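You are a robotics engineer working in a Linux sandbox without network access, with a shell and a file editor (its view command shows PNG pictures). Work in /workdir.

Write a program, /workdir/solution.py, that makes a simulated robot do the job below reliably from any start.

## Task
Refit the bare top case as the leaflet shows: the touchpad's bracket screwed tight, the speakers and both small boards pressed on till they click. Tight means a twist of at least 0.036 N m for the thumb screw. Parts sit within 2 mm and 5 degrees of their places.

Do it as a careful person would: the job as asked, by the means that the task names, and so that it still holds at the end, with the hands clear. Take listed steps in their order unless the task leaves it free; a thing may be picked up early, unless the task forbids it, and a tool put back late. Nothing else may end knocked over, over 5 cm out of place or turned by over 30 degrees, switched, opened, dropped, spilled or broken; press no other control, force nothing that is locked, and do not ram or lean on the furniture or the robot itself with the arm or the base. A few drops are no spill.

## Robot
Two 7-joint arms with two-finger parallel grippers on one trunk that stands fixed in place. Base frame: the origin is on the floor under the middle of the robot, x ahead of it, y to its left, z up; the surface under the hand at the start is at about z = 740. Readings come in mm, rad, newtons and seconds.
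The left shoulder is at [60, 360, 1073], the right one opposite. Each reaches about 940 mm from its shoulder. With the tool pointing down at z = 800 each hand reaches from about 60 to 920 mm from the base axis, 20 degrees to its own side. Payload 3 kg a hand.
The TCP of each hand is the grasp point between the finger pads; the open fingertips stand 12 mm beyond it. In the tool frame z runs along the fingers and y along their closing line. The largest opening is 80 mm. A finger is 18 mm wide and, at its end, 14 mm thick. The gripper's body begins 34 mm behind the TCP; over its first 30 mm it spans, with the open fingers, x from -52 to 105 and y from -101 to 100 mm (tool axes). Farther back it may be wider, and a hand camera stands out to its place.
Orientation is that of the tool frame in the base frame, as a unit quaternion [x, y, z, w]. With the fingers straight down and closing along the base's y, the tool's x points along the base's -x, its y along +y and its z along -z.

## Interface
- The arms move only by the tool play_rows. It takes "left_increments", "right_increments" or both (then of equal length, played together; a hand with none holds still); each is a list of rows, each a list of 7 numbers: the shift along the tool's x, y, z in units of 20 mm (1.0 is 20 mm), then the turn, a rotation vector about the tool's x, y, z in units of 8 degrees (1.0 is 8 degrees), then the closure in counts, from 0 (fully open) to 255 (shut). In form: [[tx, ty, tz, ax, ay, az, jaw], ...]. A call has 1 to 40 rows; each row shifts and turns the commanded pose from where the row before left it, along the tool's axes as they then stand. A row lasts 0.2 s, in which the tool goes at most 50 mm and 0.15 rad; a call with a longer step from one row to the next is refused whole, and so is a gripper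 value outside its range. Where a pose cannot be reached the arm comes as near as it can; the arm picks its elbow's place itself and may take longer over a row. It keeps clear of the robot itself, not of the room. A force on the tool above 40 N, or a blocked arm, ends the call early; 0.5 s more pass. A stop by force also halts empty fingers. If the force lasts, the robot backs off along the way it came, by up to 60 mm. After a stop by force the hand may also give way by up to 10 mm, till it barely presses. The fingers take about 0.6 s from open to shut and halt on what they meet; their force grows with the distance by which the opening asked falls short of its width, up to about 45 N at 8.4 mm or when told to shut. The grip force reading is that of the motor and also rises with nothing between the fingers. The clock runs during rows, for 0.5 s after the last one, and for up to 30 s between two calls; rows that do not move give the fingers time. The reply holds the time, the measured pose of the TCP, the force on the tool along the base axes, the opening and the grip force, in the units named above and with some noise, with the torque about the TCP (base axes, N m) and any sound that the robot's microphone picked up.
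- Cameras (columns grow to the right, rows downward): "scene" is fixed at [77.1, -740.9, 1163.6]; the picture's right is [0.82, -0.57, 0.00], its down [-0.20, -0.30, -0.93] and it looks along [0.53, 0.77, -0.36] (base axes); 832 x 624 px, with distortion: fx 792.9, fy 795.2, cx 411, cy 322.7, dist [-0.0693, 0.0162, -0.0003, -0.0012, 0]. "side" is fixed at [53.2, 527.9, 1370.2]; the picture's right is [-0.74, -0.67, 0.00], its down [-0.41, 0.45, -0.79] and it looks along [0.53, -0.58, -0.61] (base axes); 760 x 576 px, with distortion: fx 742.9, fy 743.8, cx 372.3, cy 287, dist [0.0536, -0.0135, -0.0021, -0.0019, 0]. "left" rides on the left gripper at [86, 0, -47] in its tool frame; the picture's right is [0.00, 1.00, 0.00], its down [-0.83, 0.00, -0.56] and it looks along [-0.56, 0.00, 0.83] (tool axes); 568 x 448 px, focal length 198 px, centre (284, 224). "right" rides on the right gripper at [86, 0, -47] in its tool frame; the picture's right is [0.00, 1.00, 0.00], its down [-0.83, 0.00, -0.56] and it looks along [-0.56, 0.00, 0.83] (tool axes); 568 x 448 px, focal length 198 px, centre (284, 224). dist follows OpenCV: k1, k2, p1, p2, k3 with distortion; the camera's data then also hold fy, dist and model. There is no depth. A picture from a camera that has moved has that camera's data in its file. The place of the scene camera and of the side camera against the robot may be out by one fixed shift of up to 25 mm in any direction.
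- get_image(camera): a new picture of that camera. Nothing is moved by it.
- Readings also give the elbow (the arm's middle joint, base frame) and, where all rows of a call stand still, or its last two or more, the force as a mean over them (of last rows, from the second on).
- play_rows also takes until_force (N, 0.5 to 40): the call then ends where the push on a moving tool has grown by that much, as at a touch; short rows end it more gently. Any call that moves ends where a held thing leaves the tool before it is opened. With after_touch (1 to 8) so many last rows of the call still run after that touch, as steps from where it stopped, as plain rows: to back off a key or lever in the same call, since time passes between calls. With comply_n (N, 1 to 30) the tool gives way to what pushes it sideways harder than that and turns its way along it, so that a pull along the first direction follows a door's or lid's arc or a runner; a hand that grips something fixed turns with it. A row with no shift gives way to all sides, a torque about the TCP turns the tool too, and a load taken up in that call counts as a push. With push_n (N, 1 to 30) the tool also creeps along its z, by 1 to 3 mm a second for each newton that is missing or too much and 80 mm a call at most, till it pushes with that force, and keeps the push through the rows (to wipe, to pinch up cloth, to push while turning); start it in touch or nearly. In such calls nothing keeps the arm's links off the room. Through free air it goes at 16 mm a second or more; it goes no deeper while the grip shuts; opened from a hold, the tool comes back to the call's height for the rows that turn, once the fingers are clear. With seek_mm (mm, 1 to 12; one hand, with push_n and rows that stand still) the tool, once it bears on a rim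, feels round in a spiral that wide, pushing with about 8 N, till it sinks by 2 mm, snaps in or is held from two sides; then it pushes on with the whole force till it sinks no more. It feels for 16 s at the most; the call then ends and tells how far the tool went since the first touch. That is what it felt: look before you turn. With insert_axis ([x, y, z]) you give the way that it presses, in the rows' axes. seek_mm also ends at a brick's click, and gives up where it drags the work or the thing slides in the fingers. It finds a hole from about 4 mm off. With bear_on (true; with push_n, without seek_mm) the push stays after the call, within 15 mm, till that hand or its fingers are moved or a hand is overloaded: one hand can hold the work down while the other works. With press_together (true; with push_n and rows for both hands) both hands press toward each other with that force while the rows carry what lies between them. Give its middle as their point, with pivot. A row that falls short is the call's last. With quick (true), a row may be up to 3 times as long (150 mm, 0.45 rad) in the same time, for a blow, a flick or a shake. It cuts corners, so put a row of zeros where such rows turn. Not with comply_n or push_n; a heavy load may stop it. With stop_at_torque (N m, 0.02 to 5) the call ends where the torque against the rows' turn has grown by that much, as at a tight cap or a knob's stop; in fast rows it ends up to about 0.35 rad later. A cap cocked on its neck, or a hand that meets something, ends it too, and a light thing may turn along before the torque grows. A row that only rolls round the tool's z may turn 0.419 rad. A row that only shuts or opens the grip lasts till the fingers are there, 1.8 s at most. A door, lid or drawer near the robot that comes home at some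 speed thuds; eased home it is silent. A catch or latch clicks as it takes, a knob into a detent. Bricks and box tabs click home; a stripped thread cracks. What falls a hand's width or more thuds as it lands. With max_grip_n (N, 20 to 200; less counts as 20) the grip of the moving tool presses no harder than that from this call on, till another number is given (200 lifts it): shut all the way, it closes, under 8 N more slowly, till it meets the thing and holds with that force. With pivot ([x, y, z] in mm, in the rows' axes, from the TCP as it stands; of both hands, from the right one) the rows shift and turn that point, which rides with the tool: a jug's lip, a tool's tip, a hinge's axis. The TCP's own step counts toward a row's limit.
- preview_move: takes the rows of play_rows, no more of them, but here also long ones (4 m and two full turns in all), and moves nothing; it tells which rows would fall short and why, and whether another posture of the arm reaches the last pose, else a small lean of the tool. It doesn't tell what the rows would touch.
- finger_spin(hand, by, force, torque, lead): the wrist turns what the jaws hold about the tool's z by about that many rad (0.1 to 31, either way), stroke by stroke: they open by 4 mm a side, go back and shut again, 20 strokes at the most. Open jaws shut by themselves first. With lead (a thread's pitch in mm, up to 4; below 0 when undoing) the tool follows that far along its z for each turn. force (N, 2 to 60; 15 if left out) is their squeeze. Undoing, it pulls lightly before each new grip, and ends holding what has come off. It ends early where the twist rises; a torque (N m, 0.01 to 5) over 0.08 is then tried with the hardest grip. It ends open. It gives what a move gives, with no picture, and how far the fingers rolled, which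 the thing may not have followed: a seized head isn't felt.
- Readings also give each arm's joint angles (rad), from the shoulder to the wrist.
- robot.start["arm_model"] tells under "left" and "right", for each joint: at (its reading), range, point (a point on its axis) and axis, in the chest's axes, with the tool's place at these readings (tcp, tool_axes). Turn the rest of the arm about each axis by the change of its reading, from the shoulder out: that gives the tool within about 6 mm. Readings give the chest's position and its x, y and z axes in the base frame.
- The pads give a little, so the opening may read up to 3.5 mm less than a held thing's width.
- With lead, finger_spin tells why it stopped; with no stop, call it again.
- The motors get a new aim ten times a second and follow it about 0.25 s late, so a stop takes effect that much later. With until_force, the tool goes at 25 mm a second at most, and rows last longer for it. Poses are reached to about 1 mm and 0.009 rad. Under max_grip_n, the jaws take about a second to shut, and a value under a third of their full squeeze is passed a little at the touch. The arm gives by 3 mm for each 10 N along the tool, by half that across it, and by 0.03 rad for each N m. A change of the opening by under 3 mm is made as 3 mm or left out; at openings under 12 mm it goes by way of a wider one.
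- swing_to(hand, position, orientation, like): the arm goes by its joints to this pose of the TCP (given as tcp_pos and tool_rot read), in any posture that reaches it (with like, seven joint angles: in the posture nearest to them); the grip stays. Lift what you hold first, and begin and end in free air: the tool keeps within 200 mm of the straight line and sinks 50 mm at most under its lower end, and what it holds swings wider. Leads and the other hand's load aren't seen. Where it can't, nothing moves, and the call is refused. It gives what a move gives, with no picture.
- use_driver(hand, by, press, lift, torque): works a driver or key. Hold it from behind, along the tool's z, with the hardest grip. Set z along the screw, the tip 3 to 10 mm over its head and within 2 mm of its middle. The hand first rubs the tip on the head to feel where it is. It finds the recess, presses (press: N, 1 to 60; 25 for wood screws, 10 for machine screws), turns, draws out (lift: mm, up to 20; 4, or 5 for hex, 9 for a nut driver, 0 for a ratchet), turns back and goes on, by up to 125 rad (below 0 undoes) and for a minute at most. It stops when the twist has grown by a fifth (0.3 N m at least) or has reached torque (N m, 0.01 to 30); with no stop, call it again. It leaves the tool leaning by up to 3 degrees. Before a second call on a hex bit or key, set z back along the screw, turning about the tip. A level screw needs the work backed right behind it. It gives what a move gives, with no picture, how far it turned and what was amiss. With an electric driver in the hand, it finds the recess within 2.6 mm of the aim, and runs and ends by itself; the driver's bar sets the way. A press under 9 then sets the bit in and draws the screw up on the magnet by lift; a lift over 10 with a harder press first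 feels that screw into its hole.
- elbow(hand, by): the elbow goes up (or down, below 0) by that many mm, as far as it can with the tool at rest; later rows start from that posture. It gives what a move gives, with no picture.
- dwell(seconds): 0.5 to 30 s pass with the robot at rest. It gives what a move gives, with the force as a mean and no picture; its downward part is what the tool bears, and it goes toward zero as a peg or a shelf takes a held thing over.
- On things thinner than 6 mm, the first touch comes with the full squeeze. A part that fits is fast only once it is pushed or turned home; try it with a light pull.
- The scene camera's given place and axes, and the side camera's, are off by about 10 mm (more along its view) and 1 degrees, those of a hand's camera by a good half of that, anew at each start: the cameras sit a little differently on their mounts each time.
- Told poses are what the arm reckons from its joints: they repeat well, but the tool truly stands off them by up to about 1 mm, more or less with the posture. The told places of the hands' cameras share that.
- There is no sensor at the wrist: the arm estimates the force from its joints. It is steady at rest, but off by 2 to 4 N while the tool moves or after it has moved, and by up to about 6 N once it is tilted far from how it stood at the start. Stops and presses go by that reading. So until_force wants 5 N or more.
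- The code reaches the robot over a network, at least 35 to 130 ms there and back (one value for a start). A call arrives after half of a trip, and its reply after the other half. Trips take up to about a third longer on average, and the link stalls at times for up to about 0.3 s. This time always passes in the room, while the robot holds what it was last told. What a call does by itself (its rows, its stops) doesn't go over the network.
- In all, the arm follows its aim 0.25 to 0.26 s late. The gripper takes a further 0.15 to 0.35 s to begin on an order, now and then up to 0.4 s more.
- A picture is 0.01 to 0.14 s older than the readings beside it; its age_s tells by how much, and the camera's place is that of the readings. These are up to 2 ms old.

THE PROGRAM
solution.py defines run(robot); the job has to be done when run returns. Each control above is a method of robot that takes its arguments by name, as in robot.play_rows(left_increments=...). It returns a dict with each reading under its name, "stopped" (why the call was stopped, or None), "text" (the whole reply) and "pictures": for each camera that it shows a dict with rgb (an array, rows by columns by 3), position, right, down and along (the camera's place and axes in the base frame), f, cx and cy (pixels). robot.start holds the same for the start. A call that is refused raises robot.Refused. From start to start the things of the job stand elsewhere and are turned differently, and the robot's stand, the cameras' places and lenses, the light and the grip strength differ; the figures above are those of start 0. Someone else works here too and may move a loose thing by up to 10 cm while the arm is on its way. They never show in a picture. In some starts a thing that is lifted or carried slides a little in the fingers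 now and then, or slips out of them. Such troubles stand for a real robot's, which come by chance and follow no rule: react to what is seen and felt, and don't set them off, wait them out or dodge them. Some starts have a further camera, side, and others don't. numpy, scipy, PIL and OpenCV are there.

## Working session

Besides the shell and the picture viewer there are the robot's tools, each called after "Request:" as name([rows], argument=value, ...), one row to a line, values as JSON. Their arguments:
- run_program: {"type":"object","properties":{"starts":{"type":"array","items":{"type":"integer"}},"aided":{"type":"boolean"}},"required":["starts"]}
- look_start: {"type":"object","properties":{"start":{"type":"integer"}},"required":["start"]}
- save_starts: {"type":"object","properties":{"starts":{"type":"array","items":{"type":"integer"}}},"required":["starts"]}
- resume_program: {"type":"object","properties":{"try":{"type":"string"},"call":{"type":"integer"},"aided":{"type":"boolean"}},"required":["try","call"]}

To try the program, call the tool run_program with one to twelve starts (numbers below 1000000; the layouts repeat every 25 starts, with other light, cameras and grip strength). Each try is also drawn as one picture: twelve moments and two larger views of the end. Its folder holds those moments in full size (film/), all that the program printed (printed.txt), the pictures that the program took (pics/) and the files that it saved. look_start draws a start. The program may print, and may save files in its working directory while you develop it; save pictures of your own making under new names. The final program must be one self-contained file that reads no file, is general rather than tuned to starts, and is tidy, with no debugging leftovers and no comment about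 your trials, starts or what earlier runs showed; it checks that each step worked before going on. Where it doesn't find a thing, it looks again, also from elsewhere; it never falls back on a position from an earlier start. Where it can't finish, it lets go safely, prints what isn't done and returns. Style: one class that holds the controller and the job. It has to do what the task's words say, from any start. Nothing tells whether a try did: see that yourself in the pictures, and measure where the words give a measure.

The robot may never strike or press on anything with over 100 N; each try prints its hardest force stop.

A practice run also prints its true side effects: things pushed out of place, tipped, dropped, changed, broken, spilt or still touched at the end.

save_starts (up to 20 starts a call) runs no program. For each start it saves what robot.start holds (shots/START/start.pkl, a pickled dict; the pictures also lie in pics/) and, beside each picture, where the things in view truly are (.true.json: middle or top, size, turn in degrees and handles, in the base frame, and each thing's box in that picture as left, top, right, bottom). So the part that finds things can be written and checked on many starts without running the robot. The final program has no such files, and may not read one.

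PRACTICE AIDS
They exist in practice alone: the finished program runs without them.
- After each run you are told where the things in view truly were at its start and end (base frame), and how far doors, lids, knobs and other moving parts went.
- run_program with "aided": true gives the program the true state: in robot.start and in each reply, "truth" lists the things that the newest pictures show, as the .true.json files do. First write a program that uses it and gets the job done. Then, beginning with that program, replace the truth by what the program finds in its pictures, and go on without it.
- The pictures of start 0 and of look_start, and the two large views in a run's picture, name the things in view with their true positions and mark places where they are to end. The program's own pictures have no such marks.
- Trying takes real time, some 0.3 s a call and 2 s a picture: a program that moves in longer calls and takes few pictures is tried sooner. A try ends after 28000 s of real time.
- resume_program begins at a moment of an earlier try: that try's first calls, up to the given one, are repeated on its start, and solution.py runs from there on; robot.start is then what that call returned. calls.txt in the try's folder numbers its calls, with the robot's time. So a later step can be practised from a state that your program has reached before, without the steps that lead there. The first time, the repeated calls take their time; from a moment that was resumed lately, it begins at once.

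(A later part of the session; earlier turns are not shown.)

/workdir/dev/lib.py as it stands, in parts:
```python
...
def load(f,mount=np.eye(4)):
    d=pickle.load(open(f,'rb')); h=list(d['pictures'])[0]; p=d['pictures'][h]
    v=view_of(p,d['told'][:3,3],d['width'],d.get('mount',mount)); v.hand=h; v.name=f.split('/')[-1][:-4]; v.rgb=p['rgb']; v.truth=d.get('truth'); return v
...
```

```bash
cd /workdir && cat src/c_models.py
```

```text
# ---------------------------------------------------------------- the case, the job board and the parts
# The case's frame lies in the middle of its floor, x toward the keyboard. A part's frame lies in the
# middle of its bottom, y along it; a screw's in the middle of its head, z away from the shank.

BOTH = (-1, 1)
BENCH_HEIGHT = 740
BENCH, MAT = -12, -4
WINDOW_X = -50.15
HOLES = [(WINDOW_X + x, y) for y in (54.5, -54.5) for x in (18, -18)]
PINS = [(WINDOW_X, 54.5), (WINDOW_X, -54.5), (46, 78), (46, -78), (-31, 122), (-31, 88), (-31, -84), (-31, -126),
        (-68, 131.7), (-68, 78.3), (-68, -78.3), (-68, -131.7)]

CASE = shape(mark(outline(35.95, 0, 44.03, 131.05, 0.5, step=4), outline(16.48, -1.27, 17.85, 66.9, 0.9, step=3),
                  outline(66.67, 43.25, 6.5, 9.3, 0.9), outline(WINDOW_X, 0, 22.35, 41.4, 0, 1, 3),
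                  outline(0, 0, 93.6, 143.6, 3.7, -1, 5), *[circle(*hole, 3.5, 2.7, -1, 16) for hole in HOLES],
                  *[circle(*hole, 1.25, 2.7, 0, 8) for hole in HOLES]))
GROUND = shape(solid(0, 0, 2000, 2000, -99, BENCH), solid(-37, 0, 167, 390, -99, MAT),
               solid(-83, 0, 10.6, 143.6, -99, 0), solid(32.9, 0, 60.7, 143.6, -99, 0.5),
               *[solid(0, side * 92.5, 93.6, 51.1, -99, 0) for side in BOTH])
FIXTURES = shape(*[solid(side * 91, 0, 3, 144, MAT, 3.7) for side in BOTH],
                 *[solid(0, side * 142.5, 94, 1.5, MAT, 3.7) for side in BOTH],
                 *[solid(i * 88, j * 140, 12, 14, MAT, 3) for i in BOTH for j in BOTH],
                 *[solid(*pin, 1.5, 1.5, 0, 9, 1) for pin in PINS], *[solid(*hole, 3.5, 3.5, 0, 2.7, 1) for hole in HOLES],
                 solid(75, -248, 10, 65, MAT, 8), solid(50, 237, 13, 25, MAT, 4), solid(-45, 250, 17, 36, MAT, 4),
                 solid(-106.7, -225, 14, 9, MAT, 4), solid(-103.3, -325, 14, 9, MAT, 4), solid(120, 330, 14, 43, MAT, 42),
                 solid(0, 750, 400, 300, BENCH, 120), solid(0, -820, 400, 300, BENCH, 60))
LEAFLET = shape(mark(line((0, -210, 0), (0, 210, 0), step=6),
                     *[line((0, side * 210, 0), (135, side * 210, 265), step=6) for side in BOTH]))
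LEAFLET_ROOM, UNSEEN_LEAFLET_ROOM = (
    shape(*[solid(90 + z / 2, 0, 100, half, z, z + 20) for z in range(0, 280, 20)]) for half in (222, 400))

SCREW = shape(drum(0, 0, 4.8, -3.3, 3.3, 28), drum(0, 0, 1.15, -7.7, -3.3, 4), flanks=True)
SCREW_POSES = [(0, 7.7, [0]), (180, 3.4, [0]), (46, 6, range(0, 360, 20)), (90, 5, range(0, 360, 12))]
SCREW_STARTED, SCREW_TIGHT = 10.5, 7.5

# Of each part: the height of its main edges; where along it, from which sides, how wide and how far
# above its bottom the fingers take it; and how far it sinks onto its place from the first possible touch.
TOUCHPAD = Record(
    form=shape(plate(0, 0, 26, 46, 4.2, 5.2, 3), plate(0, 0, 18.05, 36.05, 5.2, 6.3, 3),
               block(0, 18, 6.9, 6.9, 6.3, 15), solid(0, 0, 22, 41, 0, 4)),
    plane=5.5, grips=[18], yaws=(0, 90, 180, 270), width=14, tip=8.5, depth=4.5, symmetric=False, clicks=False)
BRACKET = Record(
    form=shape(plate(0, 0, 27, 60.9, 0, 1.1, 4), *[flange(side * 26.3, 30, 1.1, 6.8) for side in BOTH],
               mark(outline(0, 18, 9.9, 9.9, 1.1), outline(0, -18.1, 2.1, 18.1, 1.1, step=3),
                    *[circle(x, y, 1.9 if x else 1.6, 1.1) for x in (-18, 0, 18) for y in (-54.45, 54.45)])),
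    plane=1, grips=[0, -15, 15], yaws=(90, 270), width=54, tip=2.2, depth=8.5, symmetric=False, clicks=False)
SPEAKER = Record(
    form=shape(block(0, 0, 8.15, 21.55, 0, 9.15), *[solid(0, side * 26.8, 5.4, 5.4, 0, 2.6, 1) for side in BOTH],
               mark(stadium(6, 7.15, 9.15), stadium(3.3, 7.15, 9.15),
                    *[circle(0, side * 26.8, radius, 2.65) for side in BOTH for radius in (1.9, 5.4)])),
    plane=9, grips=[0], yaws=(90, 270), width=16.5, tip=4.4, depth=8, symmetric=True, clicks=True)
POWER_BOARD = Record(
    form=shape(plate(0, 0, 9.05, 22, 0.8, 1.2), block(0, 4.45, 6, 6.5, 1.2, 8.8), plate(0, -7.8, 2.7, 2.7, 2.6, 4.2),
               mark(*[circle(0, side * 17.05, 1.9, 1.2) for side in BOTH])),
    plane=2, grips=[4.45], yaws=(90, 270), width=12, tip=3.2, depth=6.5, symmetric=False, clicks=True)
PORT_BOARD = Record(
    form=shape(plate(0, 0, 12, 26, 0.8, 1.2), block(0, -6.7, 6.35, 7.6, 1.2, 8.2), block(0, 10.95, 7, 3, 1.2, 5),
               mark(*[circle(0, side * 21, 1.9, 1.2) for side in BOTH])),
    plane=2, grips=[-6.7], yaws=(90, 270), width=13, tip=3.2, depth=6.5, symmetric=False, clicks=True)
BAR = Record(
    form=shape(plate(0, 0, 7.85, 84.8, 0, 1.3, 4), *[flange(side * 7.4, 59.8, 1.3, 7.4) for side in BOTH],
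               mark(*[circle(0, side * 77.9, 2.1, 1.3, count=16) for side in BOTH])),
    plane=1, grips=[0, -25, 25, -45, 45], yaws=(90, 270), width=16, tip=2.4, depth=8, symmetric=True, clicks=False)

STEPS_BEFORE_SCREWS = [("touchpad", TOUCHPAD, (WINDOW_X, 0, -3.8)), ("bracket", BRACKET, (WINDOW_X, 0, 2.7))]
STEPS_AFTER_SCREWS = [("left speaker", SPEAKER, (-68, 105, 0.2)), ("right speaker", SPEAKER, (-68, -105, 0.2)),
                      ("power button board", POWER_BOARD, (-31.1, 105, 2)), ("port board", PORT_BOARD, (-31.1, -105, 2)),
                      ("support bar", BAR, (45.95, 0, 1))]


# ---------------------------------------------------------------- the hands

SIDE = {"left": 1, "right": -1}
OTHER = {"left": "right", "right": "left"}
DOWN = np.diag([-1.0, 1, -1])
FINGERTIP = 12.3
CAMERA = pose((86, 0, -47), np.array([[0, -0.8269, -0.5623], [1, 0, 0], [0, -0.5623, 0.8269]]))


def pointing(yaw, lean=0):
    """The tool's rotation: straight down, leant about the closing line, and turned about the vertical."""
    return turn(0, 0, yaw) @ turn(0, lean, 0) @ DOWN


def hand_points(closed, opened):
    """Points on the hand, in the tool's frame, while the jaws move between two openings."""
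    inner, outer = closed / 2, opened / 2 + 14
    pad = np.linspace(inner, outer, math.ceil((outer - inner) / 3) + 1)
    finger = np.vstack([cloud(np.linspace(-9, 9, 7), pad, [FINGERTIP]), cloud((-9, 0, 9), (inner, outer), (7, 0)),
                        cloud((-11, 11), [outer + 5], [-8]), cloud((-12, 12), [outer + 16], [-20])])
    body = cloud((-45, 0, 33), np.linspace(-101, 101, 11), (-36, -95))
    camera = np.vstack([cloud([101], (-16, 16), [-36]), cloud([114], (-16, 16), [-62])])
    return np.vstack([finger, finger * (1, -1, 1), body, camera, circle(0, 0, 90, -115, count=12)[:, :3],
                      circle(0, 0, 100, -200, count=12)[:, :3]])


def hand_outlines(opening):
    """Corners of convex pieces that hide the room from the hand's camera."""
    pieces = [cloud((-33, 33), (-102, 102), (-33, -50))]
    for half, profile in ((10, [(-0.7, 13), (15, 13), (-0.7, -10), (19, -10)]), (12, [(16, -2), (4, -8), (20, -36), (43, -33)])):
        pieces += [[(x, side * (opening / 2 + y), z) for x in (-half, half) for y, z in profile] for side in BOTH]
    return pieces


def pads(opening):
    """The edges of the finger pads that the hand's camera sees well."""
    edges = []
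    for side in BOTH:
        a, b, c = side * (opening / 2 + np.array([0, 9, 14]))
        edges += [line((9.1, a, 9.7), (9.1, c, 9.7), step=0.5), line((9.1, b, -5), (9.1, b, 9.7), step=0.7),
                  line((9.1, c, -3), (9.1, c, 9.7), step=0.7), line((-9.4, a, -5), (-9.4, b, -5), step=0.5)]
    return shape(mark(*edges))
```

```bash
cd /workdir && cat src/d_vision.py
```

```text
# ---------------------------------------------------------------- vision
# A view holds a picture, its lens, the camera's pose and the pixels that the hand leaves free.

def view_of(picture, position, opening, mount):
    """The view of a hand camera's picture, taken with the TCP at a position."""
    left, _, right = np.linalg.svd(np.c_[picture["right"], picture["down"], picture["along"]])
    rotation = left @ right
    view = Record(image=np.asarray(picture["rgb"], np.float32), focal=picture["f"], opening=opening,
                  centre=np.array([picture["cx"], picture["cy"]]) - 0.5,
                  told=pose(position + rotation @ CAMERA[:3, :3].T @ CAMERA[:3, 3], rotation))
    return mounted(view, mount)


def mounted(view, mount):
    """Give a view the pose of a camera that is off its drawn place by mount."""
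    free = np.ones(view.image.shape[:2], np.uint8)
    for corners in hand_outlines(view.opening):
        pixels = project(view, moved(inverse(CAMERA @ mount), corners))
        cv2.fillConvexPoly(free, cv2.convexHull(pixels.round().astype(np.int32)), 0)
    view.camera, view.free = view.told @ mount, free > 0
    return view


def project(view, points):
    """Pixels of points given in the camera's frame."""
    return view.centre + view.focal * points[..., :2] / np.maximum(points[..., 2:], 1)


def sample(image, pixels):
    flat = pixels.astype(np.float32).reshape(pixels.shape[0], -1, 2)
    values = cv2.remap(image, flat, None, cv2.INTER_LINEAR, borderMode=cv2.BORDER_REPLICATE)
    return values.reshape(pixels.shape[:-1] + image.shape[2:])


def in_sight(view, pixels):
    """Which pixels lie in the picture and show nothing of the hand."""
    inside = ((pixels > 5) & (pixels < np.array(view.free.shape[::-1]) - 6)).all(-1)
    index = np.where(inside[..., None], pixels, 0).round().astype(int)
    return inside & view.free[index[..., 1], index[..., 0]]


def visible(view, form, to_camera, blockers=()):
    """Edge points of a shape that a view shows: places, pixels and normals in the picture."""
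    points, directions = contour(form, inverse(to_camera)[:3, 3])
    seen = moved(to_camera, points)
    pixels = project(view, seen)
    along = project(view, moved(to_camera, points + 0.1 * directions)) - pixels
    length = np.linalg.norm(along, axis=1)
    keep = in_sight(view, pixels) & (seen[:, 2] > 25) & (length > 0.02 * view.focal / np.abs(seen[:, 2]))
    for thing in blockers:
        to_thing = inverse(thing.pose) @ view.camera
        keep[keep] = ~hidden(thing.form.solids, to_thing[:3, 3], moved(to_thing, seen[keep]))
    along = along[keep] / length[keep, None]
    return points[keep], pixels[keep], along[:, ::-1] * (1, -1)


def trace(view, pixels, normals, reach):
    """The most likely edge along each normal: its offset in pixels and its contrast."""
    step = max(0.25, reach / 10)
    steps = np.arange(-reach - 4 * step, reach + 4.01 * step, step)
    across = pixels[:, None] + steps[:, None] * normals[:, None]
    along = (normals[:, ::-1] * (1, -1))[:, None]
    profile = sum(sample(view.image, across + k * along) for k in (-0.8, 0, 0.8)) / 3
    slope = np.linalg.norm(profile[:, 4:] - profile[:, :-4], axis=2) / math.sqrt(3)
    slope = cv2.GaussianBlur(slope, (5, 1), 1.2)
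    middle, steps = slope[:, 2:-2], steps[4:-4]
    peak = (middle >= slope[:, 1:-3]) & (middle >= slope[:, 3:-1])
    merit = peak * middle ** (0.5 if reach <= 2 else 1) * np.exp(-0.7 * (steps / reach) ** 2)
    best, row = merit.argmax(1), np.arange(len(slope))
    before, at, after = slope[row, best], slope[row, best + 2], slope[row, best + 4]
    refinement = np.clip((before - after) / np.minimum(before - 2 * at + after, -1e-3), -1, 1)
    return steps[best] + step * refinement, at * (merit[row, best] > 0)


def adjust(sightings, to_cameras, start, spread, reaches, blockers=()):
    """Fit parameters so that the edges of shapes meet those in the views.

    sightings are pairs of a shape and a view; to_cameras turns the parameters into the pose of each
    shape in its camera, and spread is how far each parameter may be from zero. Gives the parameters
    and the share of the edges that the pictures bear out.
    """
    values, support, count = np.array(start, float), 0.0, 0
    for reach in reaches:
        matches, trusts, support, count = [], [], 0.0, 0
        for index, ((form, view), to_camera) in enumerate(zip(sightings, to_cameras(values))):
            points, pixels, normals = visible(view, form, to_camera, blockers)
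            if len(points):
                offset, contrast = trace(view, pixels, normals, reach)
                matches.append((index, view, points, normals, (pixels * normals).sum(1) + offset))
                trusts.append(np.clip((contrast - 2) / 5, 0, 1))
                support += (trusts[-1] * np.exp(-(offset / 0.9) ** 2)).sum()
                count += len(points)
        if count < 12:
            return values, 0.0

        def errors(trial):
            poses = to_cameras(trial)
            return np.concatenate([(project(view, moved(poses[i], points)) * normals).sum(1) - found
                                   for i, view, points, normals, found in matches])

        trust, error = np.concatenate(trusts) / max(1, reach / 2) ** 2, errors(values)
        slopes = np.stack([(errors(values + step) - error) / 0.01 for step in 0.01 * np.eye(len(values))], 1)
        change, stiffness = np.zeros(len(values)), 1 / np.square(spread)
        for width in (reach / 2, reach / 3, reach / 4, reach / 4):
            weight = trust / (1 + ((error + slopes @ change) / width) ** 2)
            change = -np.linalg.solve(slopes.T @ (slopes * weight[:, None]) + np.diag(stiffness),
                                      slopes.T @ (weight * error) + stiffness * values)
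        values += change
    return values, support / count


def fit(form, guess, views, spread, reaches=(5, 3, 2, 1.5, 1.5), blockers=()):
    """The pose near a guess at which a shape fits the views, and how well it does."""
    cameras = [inverse(view.camera) @ guess for view in views]

    def to_cameras(values):
        change = nudge(values)
        return [camera @ change for camera in cameras]

    values, support = adjust([(form, view) for view in views], to_cameras, np.zeros(6), spread, reaches, blockers)
    return guess @ nudge(values), support


def grid(area, step):
    """Points (x, y) that cover an area (x from, x to, y from, y to)."""
    xs, ys = np.arange(area[0], area[1], step), np.arange(area[2], area[3], step)
    return np.stack(np.meshgrid(xs, ys, indexing="ij"), -1).astype(float)


def plan_view(view, points, height):
    """A view laid out on a grid at some height: colours, and where the view shows them."""
    seen = moved(inverse(view.camera), np.dstack([points, np.broadcast_to(height, points.shape[:2])]))
    pixels = project(view, seen)
    return sample(view.image, pixels), in_sight(view, pixels) & (seen[..., 2] > 25)


def edge_field(views, points, height):
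    """Edges of the views' plan as complex numbers whose angle is twice the edge's direction."""
    total, weights = 0, 1e-3
    for view in views:
        colours, shown = plan_view(view, points, height)
        dx, dy = (cv2.Sobel(colours, -1, *order, scale=1 / 8) for order in ((0, 1), (1, 0)))
        doubled = ((dx + 1j * dy) ** 2).mean(2)
        offset = np.linalg.norm(points - view.camera[:2, 3], axis=2)
        above = view.camera[2, 3] - height
        weight = shown * (100 * above / (offset ** 2 + above ** 2)) ** 2
        total = total + weight * doubled / (np.abs(doubled) + 30)
        weights = weights + weight
    return total / weights


def search(form, heights, views, area, yaws, step, count):
    """The best level poses of a shape in an area; heights are (of its frame, of its main edges)."""
    base, plane = heights
    points, directions = contour(form, np.array([0, 0, 1e4]))
    keep = (np.abs(points[:, 2] - plane) < 3.1) & (np.abs(directions[:, 2]) < 0.5)
    places = (points[keep, 0] + 1j * points[keep, 1]) / step
    doubled = -(directions[keep, 0] + 1j * directions[keep, 1]) ** 2
    margin = math.ceil(np.abs(places).max()) + 2
    points = grid(np.array(area) + margin * step * np.array([-1, 1, -1, 1]), step)
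    size = [fft.next_fast_len(n) for n in points.shape[:2]]
    blur = np.exp(-12 * (fft.fftfreq(size[0])[:, None] ** 2 + fft.fftfreq(size[1]) ** 2))
    spectrum = (fft.fft2(edge_field(views, points, base + plane), size) * blur).astype(np.complex64)
    points = points[margin:-margin, margin:-margin]
    best, best_yaw = np.zeros(points.shape[:2], np.float32), np.zeros(points.shape[:2])
    for yaw in yaws:
        spin = np.exp(1j * math.radians(yaw))
        template, turned = np.zeros(size, np.complex64), places * spin
        np.add.at(template, (turned.real.round().astype(int), turned.imag.round().astype(int)), doubled * spin ** 2)
        score = fft.ifft2(spectrum * fft.fft2(template).conj()).real[margin:, margin:] / len(places)
        score = score[:best.shape[0], :best.shape[1]]
        best_yaw[score > best] = yaw
        best = np.maximum(best, score)
    return [level(*points[i, j], base, best_yaw[i, j]) for i, j in peaks(best, round(6 / step), count)]


def peaks(score, radius, count):
    """Indices of the highest local maxima of a map."""
    score = score.astype(np.float32)
    tops = np.argwhere((score >= cv2.dilate(score, np.ones((2 * radius + 1,) * 2))) & (score > 0))
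    return tops[np.argsort(-score[tops[:, 0], tops[:, 1]])[:count]]


def calibrate(views, case):
    """Find a camera's mount from its views of the case, taken from far to near with open jaws."""
    values, spread = np.zeros(12), np.array([8, 8, 8, 1, 1, 1, 20, 20, 1.5, 0.05, 0.05, 2])
    seen = []

    def to_cameras(trial):
        cases = [inverse(view.told @ nudge(trial[:6])) @ case @ nudge(trial[6:]) for view in views]
        return cases + [inverse(CAMERA @ nudge(trial[:6]))] * len(views)

    def misfit(trial):
        gaps = [six_of(inverse(found) @ expected) * (1, 1, 1, 2, 2, 2) * support ** 2
                for (found, support), expected in zip(seen, to_cameras(trial))]
        return np.concatenate(gaps + [trial / spread])

    for view in views:
        mounted(view, nudge(values[:6]))
        guesses = [case @ nudge(values[6:])]
        for lift in (0,) if seen else (-8, 0, 8):
            yaws = heading(guesses[0]) + np.arange(-2, 3)
            guesses += search(CASE, (guesses[0][2, 3] + lift, 0.5), [view], around(guesses[0], 30), yaws, 2, 1)
        found, support = best_of(fit(CASE, guess, [view], (5, 5, 5, 1, 1, 1), (5, 4, 3, 2, 1.5)) for guess in guesses)
        seen.append((inverse(view.camera) @ found, support))
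        values = least_squares(misfit, values, loss="soft_l1").x
    sightings = [(CASE, mounted(view, nudge(values[:6]))) for view in views]
    values, _ = adjust(sightings, to_cameras, values, spread, (3, 2))
    sightings += [(pads(view.opening), Record(**{**vars(view), "free": np.ones_like(view.free)})) for view in views]
    values, support = adjust(sightings, to_cameras, values, spread, (4, 3, 2, 1.5, 1.5))
    return nudge(values[:6]), case @ nudge(values[6:]), support


def best_of(fits):
    return max(fits, key=lambda found: found[1], default=(None, 0))


def nearest_views(views, position, count=3):
    """The views that show a point best."""
    def distance(view):
        seen = moved(inverse(view.camera), position)
        return np.linalg.norm(seen) + 1000 * (seen[2] < 25 or not in_sight(view, project(view, seen)))
    return sorted(views, key=distance)[:count]


def fit_part(kind, guess, views, blockers=()):
    """Fit a part either way round; it may lie aslant."""
    views = nearest_views(views, guess[:3, 3])
    fits = [fit(kind.form, guess @ level(0, 0, 0, yaw), views, (3, 3, 3, 4, 4, 4), (6, 4, 3, 2, 1.5, 1.5), blockers)
            for yaw in ((0,) if kind.symmetric else (0, 180))]
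    return best_of(fits)


def find_parts(kind, views, area, floor):
    """Poses and supports of all that looks like a part in an area, the likeliest first."""
    yaws = range(0, 180 if kind.symmetric else 360, 6)
    guesses = [guess for lift in (-3, 4) for guess in search(kind.form, (floor + lift, kind.plane), views, area, yaws, 1.5, 6)]
    return sorted((fit_part(kind, guess, views) for guess in guesses), key=lambda found: -found[1])


def dark_spots(views, points):
    """How much each point looks like the middle of a dark thing of a screw head's size."""
    total, weights = 0, 0.2
    for view in views:
        light = np.log(cv2.GaussianBlur(view.image.max(2), (0, 0), 0.7) + 12)
        seen = moved(inverse(view.camera), points).astype(np.float32)
        distance = np.linalg.norm(seen, axis=-1, keepdims=True)
        across = np.cross(seen, np.float32([0, 1, 0]))
        across /= np.linalg.norm(across, axis=-1, keepdims=True)
        upward = np.cross(seen / distance, across)
        core, ring = (np.stack([project(view, seen + radius * (math.cos(angle) * across + math.sin(angle) * upward))
                                for angle in np.arange(count) * 2 * np.pi / count], -2) for radius, count in ((2.5, 5), (9, 10)))
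        darkness = np.sort(sample(light, ring))[..., 1:4].mean(-1) - sample(light, core).mean(-1)
        weight = in_sight(view, core).all(-1) * (seen[..., 2] > 25) * np.minimum(220 / distance[..., 0], 1.3) ** 2
        total, weights = total + weight * np.clip(darkness, -0.2, 0.8), weights + weight
    return total / weights


def edge_picture(view):
    """A view's edges as vectors of up to unit length whose angle is twice that of the edge's normal."""
    dx, dy = (cv2.Sobel(view.image, -1, *order, scale=1 / 8) for order in ((1, 0), (0, 1)))
    doubled = ((dx + 1j * dy) ** 2).mean(2)
    doubled /= np.abs(doubled) + 12 * np.sqrt(np.abs(doubled)) + 1e-6
    return np.dstack([doubled.real, doubled.imag]).astype(np.float32)


def fit_screw(views, position, grounds):
    """The pose of a screw that rests near a position on one of some heights, and how well it fits."""
    shifts, edges = cloud(np.arange(-6, 6.1, 0.6), np.arange(-6, 6.1, 0.6), (-0.4, 0.4)), list(map(edge_picture, views))

    def best_shift(guess):
        total, count = np.zeros(len(shifts)), 1
        for view, edge in zip(views, edges):
            to_camera = inverse(view.camera)
            _, pixels, normals = visible(view, SCREW, to_camera @ guess)
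            if len(pixels):
                slide = project(view, moved(to_camera, guess[:3, 3] + shifts)) - project(view, moved(to_camera, guess[:3, 3]))
                doubled = np.c_[normals[:, 0] ** 2 - normals[:, 1] ** 2, 2 * normals.prod(1)]
                total, count = total + (sample(edge, pixels + slide[:, None]) * doubled).sum((1, 2)), count + len(pixels)
        return shifted(guess, shifts[total.argmax()]), total.max() / count

    fits = []
    for ground in grounds:
        for angle, height, yaws in SCREW_POSES:
            guess, score = best_of(best_shift(level(*position[:2], ground + height, yaw) @ nudge([0, 0, 0, 0, angle, 0]))
                                   for yaw in yaws)
            found, support = fit(SCREW, guess, views, (1, 1, 1, 3, 0.1, 0.1) if angle == 90 else (1, 1, 0.5, 0.1, 0.1, 0.1), [1.5] * 3)
            fits.append((found, score + support / 2))
    return best_of(fits)
```

```bash
cd /workdir && cat dev/core.py dev/lib.py dev/t11.py
```

```text
import math, pickle, time
import numpy as np, cv2
from scipy.spatial.transform import Rotation
SIDE={'left':1,'right':-1}
CAM=np.array([86.,0,-47]); TIP=12.3
def turn(*v): return Rotation.from_rotvec(np.radians(v)).as_matrix()
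def frame(p,R=np.eye(3)):
    T=np.eye(4); T[:3,:3]=R; T[:3,3]=p; return T
DOWN=np.diag([-1.,1,-1])
def tool(yaw,lean=0): return turn(0,0,yaw)@turn(0,lean,0)@DOWN
def up(T,d): return frame([0,0,d])@T
def split(h,T):
    q=Rotation.from_matrix(T[:3,:3]@DOWN).as_quat()
    yaw=math.degrees(2*math.atan2(q[2],q[3]))
    mid=math.degrees(math.atan2(T[1,3]-360*SIDE[h],T[0,3]-60))-45*SIDE[h]
    yaw=mid+(yaw-mid+180)%360-180
    return yaw,Rotation.from_matrix(turn(0,0,-yaw)@T[:3,:3]@DOWN).as_rotvec(degrees=True),yaw-mid
def stretch(h,T):
    d=T[:3,3]-207*T[:3,2]-[60,360*SIDE[h],1073]; a=d@T[:3,2]
    return math.hypot(a,np.linalg.norm(d-a*T[:3,2])-88)
LOG=open('log.txt','w')
def log(*a): print(*a,file=LOG,flush=True)
class B:
    def __init__(s,robot):
        s.r=robot; s.last=robot.start; s.cmd={h:s.told(h) for h in SIDE}; s.jaw={h:int(round(255*max(0,1-s.last[h+'_grip_width']/79.8))) for h in SIDE}
    def told(s,h): return frame(s.last[h+'_tcp_pos'],Rotation.from_quat(s.last[h+'_tool_rot']).as_matrix())
    def need(s,h,A,B,v):
        ya,ta,_=split(h,A); yb,tb,_=split(h,B)
        return max(np.linalg.norm(B[:3,3]-A[:3,3])/v,math.hypot(yb-ya,np.linalg.norm(tb-ta))/7.8)
    def path(s,h,A,B,us):
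        ya,ta,_=split(h,A); yb,tb,_=split(h,B)
        return [frame(A[:3,3]+u*(B[:3,3]-A[:3,3]),turn(0,0,ya+u*(yb-ya))@turn(*(ta+u*(tb-ta)))@DOWN) for u in us]
    def say(s,h,tag=''):
        L=s.last; M=s.told(h); T=s.cmd[h]; e=M[:3,3]-T[:3,3]; er=Rotation.from_matrix(M[:3,:3]@T[:3,:3].T).as_rotvec(degrees=True)
        extra=[l for l in L['text'].split('\n') if not l.startswith(('left_','right_','t:','chest','truth'))]
        log(f"{tag:10s}",h[0],L['t'],np.round(M[:3,3],1),'yaw',round(split(h,M)[0],1),'e',np.round(e,1),np.round(er,1),'F',L.get(h+'_mean force',L[h+'_ft_force']),'T',L[h+'_ft_torque'],'w',L[h+'_grip_width'],L[h+'_gripper_force'],' | '.join(extra)[:600])
    def go(s,v=45,still=0,tag='go',opt={},**goal):
        n=max(1,math.ceil(max(s.need(h,s.cmd[h],T,v) for h,T in goal.items())+0.3))
        us=[*(np.arange(1,n+1)/(n+0.3)),1]+[1]*still; rows={}
        for h,T in goal.items():
            A=s.cmd[h]; rows[h]=[]
            for Q in s.path(h,A,T,us):
                D=np.linalg.inv(A)@Q; A=Q
                rows[h].append([*map(float,np.round(D[:3,3]/20,6)),*map(float,np.round(Rotation.from_matrix(D[:3,:3]).as_rotvec(degrees=True)/8,6)),s.jaw[h]])
            s.cmd[h]=T
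        for i in range(0,len(us),40):
            s.last=s.r.play_rows(**{h+'_increments':r[i:i+40] for h,r in rows.items()},**opt)
            if s.last['stopped']: break
        for h,T in goal.items():
            s.say(h,tag); M=s.told(h)
            if s.last['stopped'] or np.linalg.norm(M[:3,3]-T[:3,3])>3: s.cmd[h]=M
    def exact(s,h,T,tag='exact'):
        s.go(**{h:T},still=2,tag=tag)
        for i in range(2):
            e=T[:3,3]-s.told(h)[:3,3]
            if np.linalg.norm(e[:2])<0.3: break
            s.go(**{h:frame(e)@s.cmd[h]},still=1,tag=tag+'+')
    def still(s,h,n=3,tag='still',**opt):
        s.last=s.r.play_rows(**{h+'_increments':[[0,0,0,0,0,0,s.jaw[h]]]*n},**opt); s.say(h,tag)
    def grip(s,h,w,n=3,**opt):
        s.jaw[h]=int(round(255*(1-w/80))); s.still(h,n,'grip',**opt)
    def down(s,h,d,f=5,v=3):
        s.go(**{h:up(s.cmd[h],-d)},v=v,tag='down',opt=dict(until_force=f))
    def pic(s,h,name):
        r=s.r.get_image(camera=h); p=r['pictures'][h]
        pickle.dump({'pictures':{h:p},'told':s.told(h) if h in SIDE else None,'width':s.last.get(h+'_grip_width'),'truth':r.get('truth')},open(name+'.pkl','wb'))
        cv2.imwrite(name+'.png',p['rgb'][:,:,::-1])
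        return r.get('truth')
    def truth(s,name,near=None):
        tr=s.r.get_image(camera='scene')['truth']
        out=[t for t in tr if t['name']==name and (near is None or np.linalg.norm(np.array(t['centre'][:2])-near[:2])<25)]
        log('   TRUTH',[(t['name'],t['centre'],t['yaw'],t['tilt'],t['foot_top_z']) for t in out]); return out
PARK={h:frame([400,430*SIDE[h],980],tool(-20*SIDE[h])) for h in SIDE}
def casec(tr):
    b=[t for t in tr if t['name']=='steel bracket'][0]['centre']; return np.array([b[0]+45,b[1]-250,752.])
import pickle,glob,json,sys,time,os
for f in ('a_geometry','b_shapes','c_models','d_vision'): exec(open(f'/workdir/src/{f}.py').read())
np.set_printoptions(suppress=True,linewidth=200,precision=2)
def load(f,mount=np.eye(4)):
    d=pickle.load(open(f,'rb')); h=list(d['pictures'])[0]; p=d['pictures'][h]
    v=view_of(p,d['told'][:3,3],d['width'],d.get('mount',mount)); v.hand=h; v.name=f.split('/')[-1][:-4]; v.rgb=p['rgb']; v.truth=d.get('truth'); return v
def things(s):
    L={}
    for f in sorted(glob.glob(f'/workdir/shots/{s%25}/pics/*.true.json')):
        for x in json.load(open(f))['things']: L[x['name'],tuple(x['centre'])]=x
    return list(L.values())
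def casec(s):
    b=[x for x in things(s) if x['name']=='steel bracket'][0]['centre']; return level(b[0]+45,b[1]-250,752.)
def overlay(v,form,T,s=4,m=12,blockers=(),txt=''):
    P,u,n=visible(v,form,inverse(v.camera)@T,blockers)
    if len(u)<3: return np.zeros((0,0,3),np.uint8)
    a=np.clip(u.min(0)-m,0,[567,447]).astype(int); b=np.clip(u.max(0)+m,0,[567,447]).astype(int)
    if s<0: s=max(1,min(8,int(-s/max(b-a))))
    im=cv2.resize(v.rgb[a[1]:b[1],a[0]:b[0],::-1],None,fx=s,fy=s,interpolation=cv2.INTER_CUBIC)
    for q in u-a: cv2.circle(im,(int(round((q[0]+.5)*s-.5)),int(round((q[1]+.5)*s-.5))),1,(0,255,255),-1)
    im=im[::-1,::-1].copy(); cv2.putText(im,txt or v.name,(3,14),0,0.5,(0,0,255),1); return im
def tile(ims,out='/workdir/pics/a.png',W=1990):
    rows=[];cur=[];w=0
    for i in ims:
        if i.size==0: continue
        i=i[:,:W]
        if w+i.shape[1]>W: rows.append(cur);cur=[];w=0
        cur.append(i);w+=i.shape[1]
    rows.append(cur); R=[]
    for r in rows:
        H=max(i.shape[0] for i in r); x=np.hstack([cv2.copyMakeBorder(i,0,H-i.shape[0],0,0,0) for i in r]); R.append(cv2.copyMakeBorder(x,0,2,0,W-x.shape[1],0))
    cv2.imwrite(out,np.vstack(R))
from lib import *
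cal=pickle.load(open('cal.pkl','rb'))
N={'touchpad':TOUCHPAD,'steel bracket':BRACKET,'speaker':SPEAKER,'power button board':POWER_BOARD,'port board':PORT_BOARD,'keyboard support bar':BAR}
def views(s): return [load(f'/workdir/runs/007_start{s}/{n}_{h}.pkl',nudge(cal[s,h][:6])) for h in('left','right') for n in('S','K0','K1','K3')]
if __name__=='__main__':
  for s in map(int,sys.argv[1:]):
    vs=views(s); C=casec(s); area=(C[0,3]-250,C[0,3]+200,C[1,3]-440,C[1,3]+440); t0=time.time(); o=f'{s}: '
    for n,k in N.items():
        F=find_parts(k,vs,area,752); TT=[t for t in things(s) if t['name']==n]; used=[]
        for t in TT:
            g=[f for f in F if np.linalg.norm(f[0][:2,3]-t['centre'][:2])<8]; used+=g
            o+=f"{n[:4]} {g[0][1]:.2f} d{np.linalg.norm(g[0][0][:2,3]-t['centre'][:2]):.1f} y{wrapped(heading(g[0][0])-t['yaw']-90,180 if k.symmetric else 360):.0f} " if g else f'{n[:4]} MISS '
        o+='/%.2f | '%max([f[1] for f in F if not any(f is u for u in used)]+[0])
    L=[fit(LEAFLET,g,vs,(9,9,1,.1,.1,3),(8,6,4,2,1.5)) for g in search(LEAFLET,(740,0),vs,(C[0,3]+145,C[0,3]+280,C[1,3]-200,C[1,3]+200),range(-20,21),3,8)]; T,sup=best_of(L)
    print(o,'leaf',moved(inverse(C)@T,(96.5,0,0)).round(),round(heading(T)),round(sup,2),round(time.time()-t0))
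```

View /workdir/start0/pics/000_side.png

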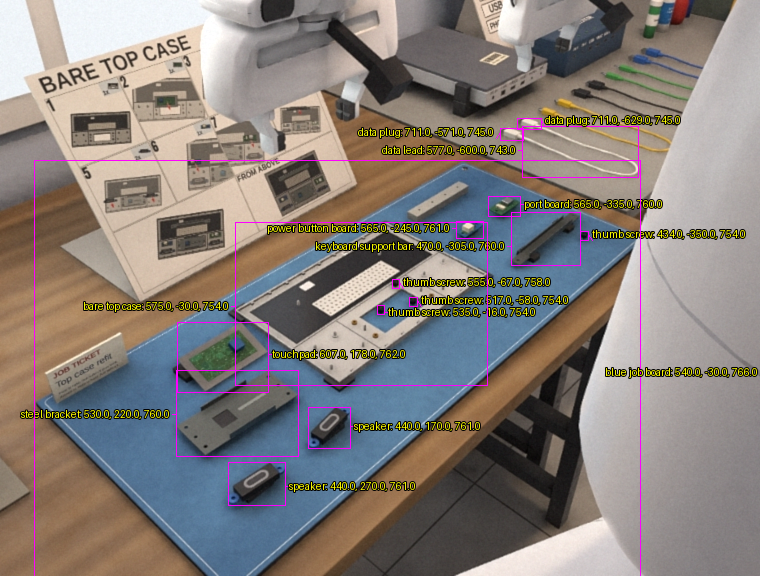

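```bash
cd /workdir && ls runs/007_start1 runs/012_start8 && cat dev/e7.py dev/e6.py && cat dev/ik.py && python -c "
import json
d=json.load(open('shots/0/pics/000_side.true.json'))
for t in d['things']: print(t)
"
```

```text
runs/007_start1:
K0_left.pkl
K0_right.pkl
K1_left.pkl
K1_right.pkl
K2_left.pkl
K2_right.pkl
K3_left.pkl
K3_right.pkl
K4_left.pkl
K4_right.pkl
O1_0.pkl
O1_1.pkl
O2_0.pkl
O2_1.pkl
O3_0.pkl
O3_1.pkl
O4_0.pkl
O4_1.pkl
O5_0.pkl
O5_1.pkl
S_left.pkl
S_right.pkl
calls.txt
film
film.png
pics
printed.txt
solution.py

runs/012_start8:
calls.txt
film
film.png
g1a.pkl
g1a.png
g1c.pkl
g1c.png
g2a.pkl
g2a.png
g2b.pkl
g2b.png
g2c.pkl
g2c.png
h1A.pkl
h1A.png
h1a.pkl
h1a.png
h1b.pkl
h1b.png
h1c.pkl
h1c.png
h1d.pkl
h1d.png
h1e.pkl
h1e.png
h1s.pkl
h1s.png
h2A.pkl
h2A.png
h2a.pkl
h2a.png
h2b.pkl
h2b.png
h2c.pkl
h2c.png
h2d.pkl
h2d.png
h2e.pkl
h2e.png
h2s.pkl
h2s.png
log.txt
p1a.pkl
p1a.png
p1b.pkl
p1b.png
p2a.pkl
p2a.png
p2b.pkl
p2b.png
pics
printed.txt
solution.py
v100.pkl
v100.png
v101.pkl
v101.png
v102.pkl
v102.png
v110.pkl
v110.png
v111.pkl
v111.png
v112.pkl
v112.png
v200.pkl
v200.png
v201.pkl
v201.png
v202.pkl
v202.png
CAL=%s
def view(b,h,name,mount):
    b.pic(h,name); v=load(name+'.pkl'); return setm(v,nudge(mount))
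def wiggle(b,h,offs):
    A=b.cmd[h]; rows=[]; last=np.zeros(3)
    for o in offs:
        d=A[:3,:3].T@(np.array(o,float)-last); last=np.array(o,float); rows.append([*map(float,d/20),0,0,0,b.jaw[h]])
    b.last=b.r.play_rows(**{h+'_increments':rows}); b.cmd[h]=frame(last)@A
    return b.told(h)[:3,3]-b.cmd[h][:3,3]
def precision(b,h,P,yaw):
    b.go(**{h:frame(P,tool(yaw))},still=2); rng=np.random.default_rng(1); Z=np.array([0,0,1.]); D=np.array([1,1,1.])
    for style in range(7):
        E=[]
        for k in range(9):
            d=np.r_[rng.uniform(-.8,.8,2),0]
            offs=[[d],[d,d,d,d,d],[d+4*Z,d+4*Z,d+2*Z,d],[d+3*D,d+3*D,d+1.5*D,d],[d+a*D for a in(2,-1.6,1.2,-.9,.6,-.3,0)],[d+a*D for a in(3,3,2,1,.5,.2,0,0,0)],[d+1.5*(1-j/8)*np.array([math.cos(j*2.1),math.sin(j*2.1),math.cos(j*3.14)]) for j in range(9)]][style]
            E.append(wiggle(b,h,offs))
        E=np.array(E); log('STYLE',h,style,'mean',E.mean(0).round(2),'std',E.std(0).round(2),E[:,:2].round(1).tolist())
def run(robot):
    b=B(robot); tr=robot.start['truth']; C=casec(tr); key={(625,20):8,(675,70):10,(625,-30):13}[tuple(C[:2].astype(int))]
    if key==13:
        b.go(right=PARK['right']); precision(b,'left',C+(-50,50,60),-60); h='left'
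        for t,y in zip([t for t in tr if t['name']=='speaker'],(105,-105)):
            G=frame([*t['centre'][:2],759.5+TIP],tool(t['yaw'])); b.jaw[h]=int(255*(1-30/80))
            b.go(left=up(G,50)); b.exact(h,up(G,12)); b.go(left=up(b.cmd[h],-12),v=6,still=1); b.grip(h,0,4); b.go(left=up(b.cmd[h],35),v=15)
            D=frame([C[0]-68,C[1]+y,757+TIP],tool(-90)); b.go(left=up(D,35)); b.exact(h,up(D,10)); b.pic(h,f'spk{y}a'); b.down(h,14); b.pic(h,f'spk{y}b')
            for f in(10,18,28): b.still(h,10,f'press{f}',push_n=f)
            b.grip(h,26,3); b.cmd[h]=b.told(h); b.go(left=up(b.cmd[h],35),v=15); b.pic(h,f'spk{y}c'); b.truth('speaker')
        b.go(left=PARK['left']); precision(b,'right',C+(90,-50,90),30); return
    h,o='right','left'; b.go(left=PARK['left']); k=0
    for t in tr:
        if t['name']!='thumb screw' or t['tilt']<60 or t['centre'][0]>800: continue
        k+=1; c=np.array(t['centre'],float); rad=math.degrees(math.atan2(c[1]+360,c[0]-60))
        for again in range(2):
            vs=[]; b.jaw[h]=0
            for j,(yaw,back) in enumerate(((rad+45,50),(rad+85,0),(rad+5,0))):
                R=tool(yaw); T=frame(c+(0,0,35)-back*R[:,0],R)
                if j==0: b.go(right=up(T,50))
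                b.go(right=T,still=1); vs.append(view(b,h,f'v{k}{again}{j}',CAL[key,h]))
            n=min([x for x in vs[-1].truth if x['name']=='thumb screw'],key=lambda x:np.linalg.norm(c-x['centre'])); d=np.linalg.norm(c-n['centre']); c=np.array(n['centre'],float)
            if d<5: break
        z=ground(level(*C),c); out=screw_fit(vs,c,z); sc,a,y,S=out[0]; S,sup=fit(SCREW,S,vs,(1,1,1,3,3,.1) if a==90 else (1,1,1,.1,.1,.1),(1.5,1.5,1.5))
        log('SCREW',n,a,y,sc,sup,S[:3,3],S[:3,2])
        if a==180: G=frame([*S[:2,3],z+6.7+.6+TIP],tool(rad)); G0=G
        else:
            yaw=math.degrees(math.atan2(S[1,2],S[0,2])); R=tool(yaw); G=frame([*(S[:2,3]+(3.3+9)*R[:2,0]),z+1.5+TIP],R); G0=G@frame([2,0,0]); log('rel yaw',split(h,G)[2])
        b.jaw[h]=int(255*(1-16/80)); b.go(right=up(G0,25)); b.exact(h,up(G0,12)); b.down(h,12); b.pic(h,f'g{k}a')
        if a==90:
            b.grip(h,5,3); b.go(right=b.cmd[h]@frame([-2.7,0,0]),v=1); b.pic(h,f'g{k}b')
        b.grip(h,0,4); inhand=np.linalg.inv(b.told(h))@S
        if a==90: inhand[:3,3]=(-12.3,0,inhand[2,3]); ax=np.array([-1.,0,0])
        else: inhand[1,3]=0; ax=np.array([0,0,1.])
        b.go(right=up(b.cmd[h],40),v=15); b.pic(h,f'g{k}c'); b.truth('thumb screw')
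        H=np.array([450,0,865.]); RA=tool(90) if a==90 else tool(-90,90); A=frame(H-RA@inhand[:3,3],RA); RB=tool(90,90); Bp=frame(H-RB@(0,0,TIP-5+3.3),RB)
        b.go(right=frame([*b.cmd[h][:2,3],885],b.cmd[h][:3,:3]))
        b.jaw[o]=int(255*(1-24/80)); b.go(right=frame((0,-40,0))@A,left=frame((0,60,0))@Bp); b.go(right=A,left=frame((0,25,0))@Bp,still=2); b.say(h); b.pic(o,f'h{k}a'); b.pic(h,f'h{k}A'); b.pic('scene',f'h{k}s')
        e=(b.told(h)@inhand)[:3,3]-H; Bp=frame(e)@Bp
        b.exact(o,frame((0,10,0))@Bp); b.pic(o,f'h{k}b')
        b.go(left=b.cmd[o]@frame((0,0,10)),v=3,opt=dict(until_force=5)); b.pic(o,f'h{k}c')
        b.grip(o,0,4); b.say(h); b.pic(o,f'h{k}d'); b.grip(h,20,3); b.go(right=frame((0,-50,0))@b.cmd[h],v=15); b.pic(o,f'h{k}e'); b.truth('thumb screw')
        D=frame([C[0]-160,C[1]+60*k-40,748+6+TIP],tool(-30)); b.go(right=PARK['right'],left=up(D,110)); b.go(left=up(D,8)); b.pic(o,f'p{k}a'); b.down(o,14); b.grip(o,20,3); b.go(left=up(b.cmd[o],35),v=15); b.pic(o,f'p{k}b'); b.truth('thumb screw'); b.go(left=PARK['left'])
def run(robot):
    b=B(robot); h='right'; D=b.told(h); xy=[556.9,-84.5]
    b.say(h,'start')
    shut,wide=255,int(255*(1-14.5/80))
    def stroke(a,dz):
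        n=math.ceil(a/23)
        r=[[0,0,0,0,0,0,wide]]+[[0,0,dz/n/20,0,0,-a/8/n,wide]]*n+[[0,0,0,0,0,0,shut]]+[[0,0,0.5*a/360/n/20,0,0,a/8/n,shut]]*n
        b.last=robot.play_rows(right_increments=r); b.say(h,'stroke')
    b.jaw[h]=255
    b.last=robot.play_rows(right_increments=[[0,0,0,0,0,45/8/3,255]]*3); b.say(h,'turn')
    b.jaw[h]=wide; b.still(h,1); b.cmd[h]=b.told(h); b.go(right=frame([*xy,752+9.2+TIP],tool(-45)))
    for k in range(19):
        stroke(90,0)
        if k%6==0: b.truth('thumb screw',D[:3,3])
    def spin(tq,by=1.5):
        b.jaw[h]=wide; b.still(h,1); b.cmd[h]=b.told(h); b.go(right=frame([*xy,752+6.5+TIP],tool(43)))
        b.last=robot.finger_spin(hand=h,by=by,force=15,torque=tq,lead=0.5); b.say(h,f'spin{tq}'); txt=b.last['text']; st=b.last['stopped']; b.truth('thumb screw',D[:3,3])
        return st or 'twist' in txt or 'tight' in txt or 'torque' in txt.replace('ft_torque','')
    for k in range(10):
        if spin(0.05): break
    b.pic(h,'t0')
    for tq in (0.05,0.07,0.1,0.15,0.25): spin(tq)
    b.jaw[h]=wide; b.still(h,1); b.cmd[h]=b.told(h); b.go(right=frame([*xy,752+6.5+TIP],tool(-43)))
    for k in range(2): stroke(90,0); b.truth('thumb screw',D[:3,3])
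from lib import *
st=pickle.load(open('/workdir/shots/0/start.pkl','rb')); AM=st['arm_model']
DOWN=np.diag([-1.,1,-1])
def tool(yaw,lean=0): return turn(0,0,yaw)@turn(0,lean,0)@DOWN
def fk(h,q):
    m=AM[h]; T=np.eye(4); pts=[]
    for j,a in zip([dict(at=a,point=p,axis=x) for a,p,x in zip(m['at'],m['point'],m['axis'])],q):
        R=turn(*np.degrees(a-j['at'])*np.array(j['axis'])); p=np.array(j['point']); pts.append(moved(T,p)); T=T@pose(p-R@p,R)
    return pose((0,0,1073))@T@pose(m['tcp'],np.array(m['tool_axes']).T),np.array(pts)+(0,0,1073)
def ik(h,T,q0):
    lo,hi=np.array(AM[h]['range']).T; mid=(lo+hi)/2
    r=least_squares(lambda q:np.r_[six_of(inverse(T)@fk(h,q)[0])*(1,1,1,3,3,3),.3*((q-mid)/(hi-lo)*2)**2,.3*(q-q0)],np.clip(q0,lo+.01,hi-.01),bounds=(lo,hi),max_nfev=40)
    return r.x,np.abs(r.fun[:6]).max()
if __name__=='__main__':
  h='right'; q0=np.array(st['right_joint angles'])
  for P in ((420,0,860),(550,0,860)):
   for yaw,roll in [(y,r) for y in (-90,-135,-45) for r in (0,90,45)]:
    q=q0; A=fk(h,q0)[0]; worst=0
    B=pose(P,tool(yaw,90)@turn(0,0,-roll)); d=six_of(inverse(A)@B)
    for u in np.linspace(0,1,15):
        T=pose(A[:3,3]+u*(B[:3,3]-A[:3,3]),A[:3,:3]@turn(*(u*d[3:]))); q,e=ik(h,T,q); worst=max(worst,e)
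    print(P,yaw,roll,B[:3,0].round(1),q,round(worst,1),fk(h,q)[1][[3,4,6]].round().tolist())
{'name': 'touchpad', 'centre': [607.0, 178.0, 762.0], 'size': [92.0, 52.0, 15.0], 'yaw': 90.0, 'tilt': 20, 'foot_top_z': [746.0, 778.0], 'box': [177, 322, 268, 392]}
{'name': 'steel bracket', 'centre': [530.0, 220.0, 760.0], 'size': [122.0, 54.0, 8.0], 'yaw': -93.0, 'tilt': 0, 'foot_top_z': [756.0, 764.0], 'box': [176, 370, 298, 456]}
{'name': 'keyboard support bar', 'centre': [470.0, -305.0, 760.0], 'size': [170.0, 16.0, 8.0], 'yaw': -88.0, 'tilt': 0, 'foot_top_z': [756.0, 764.0], 'box': [511, 212, 580, 265]}
{'name': 'thumb screw', 'centre': [517.0, -58.0, 754.0], 'size': [10.0, 10.0, 11.0], 'yaw': 4.0, 'tilt': 0, 'foot_top_z': [748.0, 759.0], 'box': [409, 297, 417, 306]}
{'name': 'thumb screw', 'centre': [434.0, -350.0, 754.0], 'size': [10.0, 10.0, 11.0], 'yaw': -64.0, 'tilt': 0, 'foot_top_z': [748.0, 759.0], 'box': [580, 231, 588, 240]}
{'name': 'thumb screw', 'centre': [535.0, -16.0, 754.0], 'size': [10.0, 10.0, 11.0], 'yaw': -160.0, 'tilt': 0, 'foot_top_z': [748.0, 759.0], 'box': [377, 305, 384, 314]}
{'name': 'thumb screw', 'centre': [555.0, -67.0, 758.0], 'size': [10.0, 10.0, 11.0], 'yaw': 69.0, 'tilt': 0, 'foot_top_z': [752.0, 763.0], 'box': [392, 279, 399, 288]}
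{'name': 'speaker', 'centre': [440.0, 170.0, 761.0], 'size': [65.0, 17.0, 10.0], 'yaw': -82.0, 'tilt': 0, 'foot_top_z': [756.0, 765.0], 'box': [308, 407, 350, 448]}
{'name': 'speaker', 'centre': [440.0, 270.0, 761.0], 'size': [65.0, 17.0, 10.0], 'yaw': -96.0, 'tilt': 0, 'foot_top_z': [756.0, 765.0], 'box': [228, 462, 285, 505]}
{'name': 'power button board', 'centre': [565.0, -245.0, 761.0], 'size': [44.0, 18.0, 9.0], 'yaw': -90.0, 'tilt': 0, 'foot_top_z': [756.0, 765.0], 'box': [456, 221, 483, 238]}
{'name': 'port board', 'centre': [565.0, -335.0, 760.0], 'size': [52.0, 24.0, 9.0], 'yaw': -90.0, 'tilt': 0, 'foot_top_z': [756.0, 765.0], 'box': [488, 196, 520, 216]}
{'name': 'data lead', 'centre': [577.0, -600.0, 743.0], 'corners': [[484.0, -583.0, 742.0], [490.0, -623.0, 742.0], [689.0, -629.0, 745.0], [689.0, -571.0, 745.0]], 'top_z': 746.0, 'box': [522, 126, 638, 177]}
{'name': 'bare top case', 'centre': [575.0, -30.0, 754.0], 'size': [287.0, 187.0, 13.0], 'yaw': -90.0, 'tilt': 0, 'foot_top_z': [748.0, 761.0], 'box': [235, 222, 487, 385]}
{'name': 'blue job board', 'centre': [540.0, -30.0, 766.0], 'size': [780.0, 340.0, 53.0], 'yaw': -90.0, 'tilt': 0, 'foot_top_z': [740.0, 793.0], 'box': [34, 160, 640, 583]}
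{'name': 'data plug', 'centre': [711.0, -571.0, 745.0], 'size': [17.0, 11.0, 47.0], 'yaw': -90.0, 'tilt': 90, 'foot_top_z': [740.0, 751.0], 'box': [500, 128, 523, 140]}
{'name': 'data plug', 'centre': [711.0, -629.0, 745.0], 'size': [17.0, 11.0, 47.0], 'yaw': -90.0, 'tilt': 90, 'foot_top_z': [740.0, 751.0], 'box': [517, 118, 541, 129]}
```

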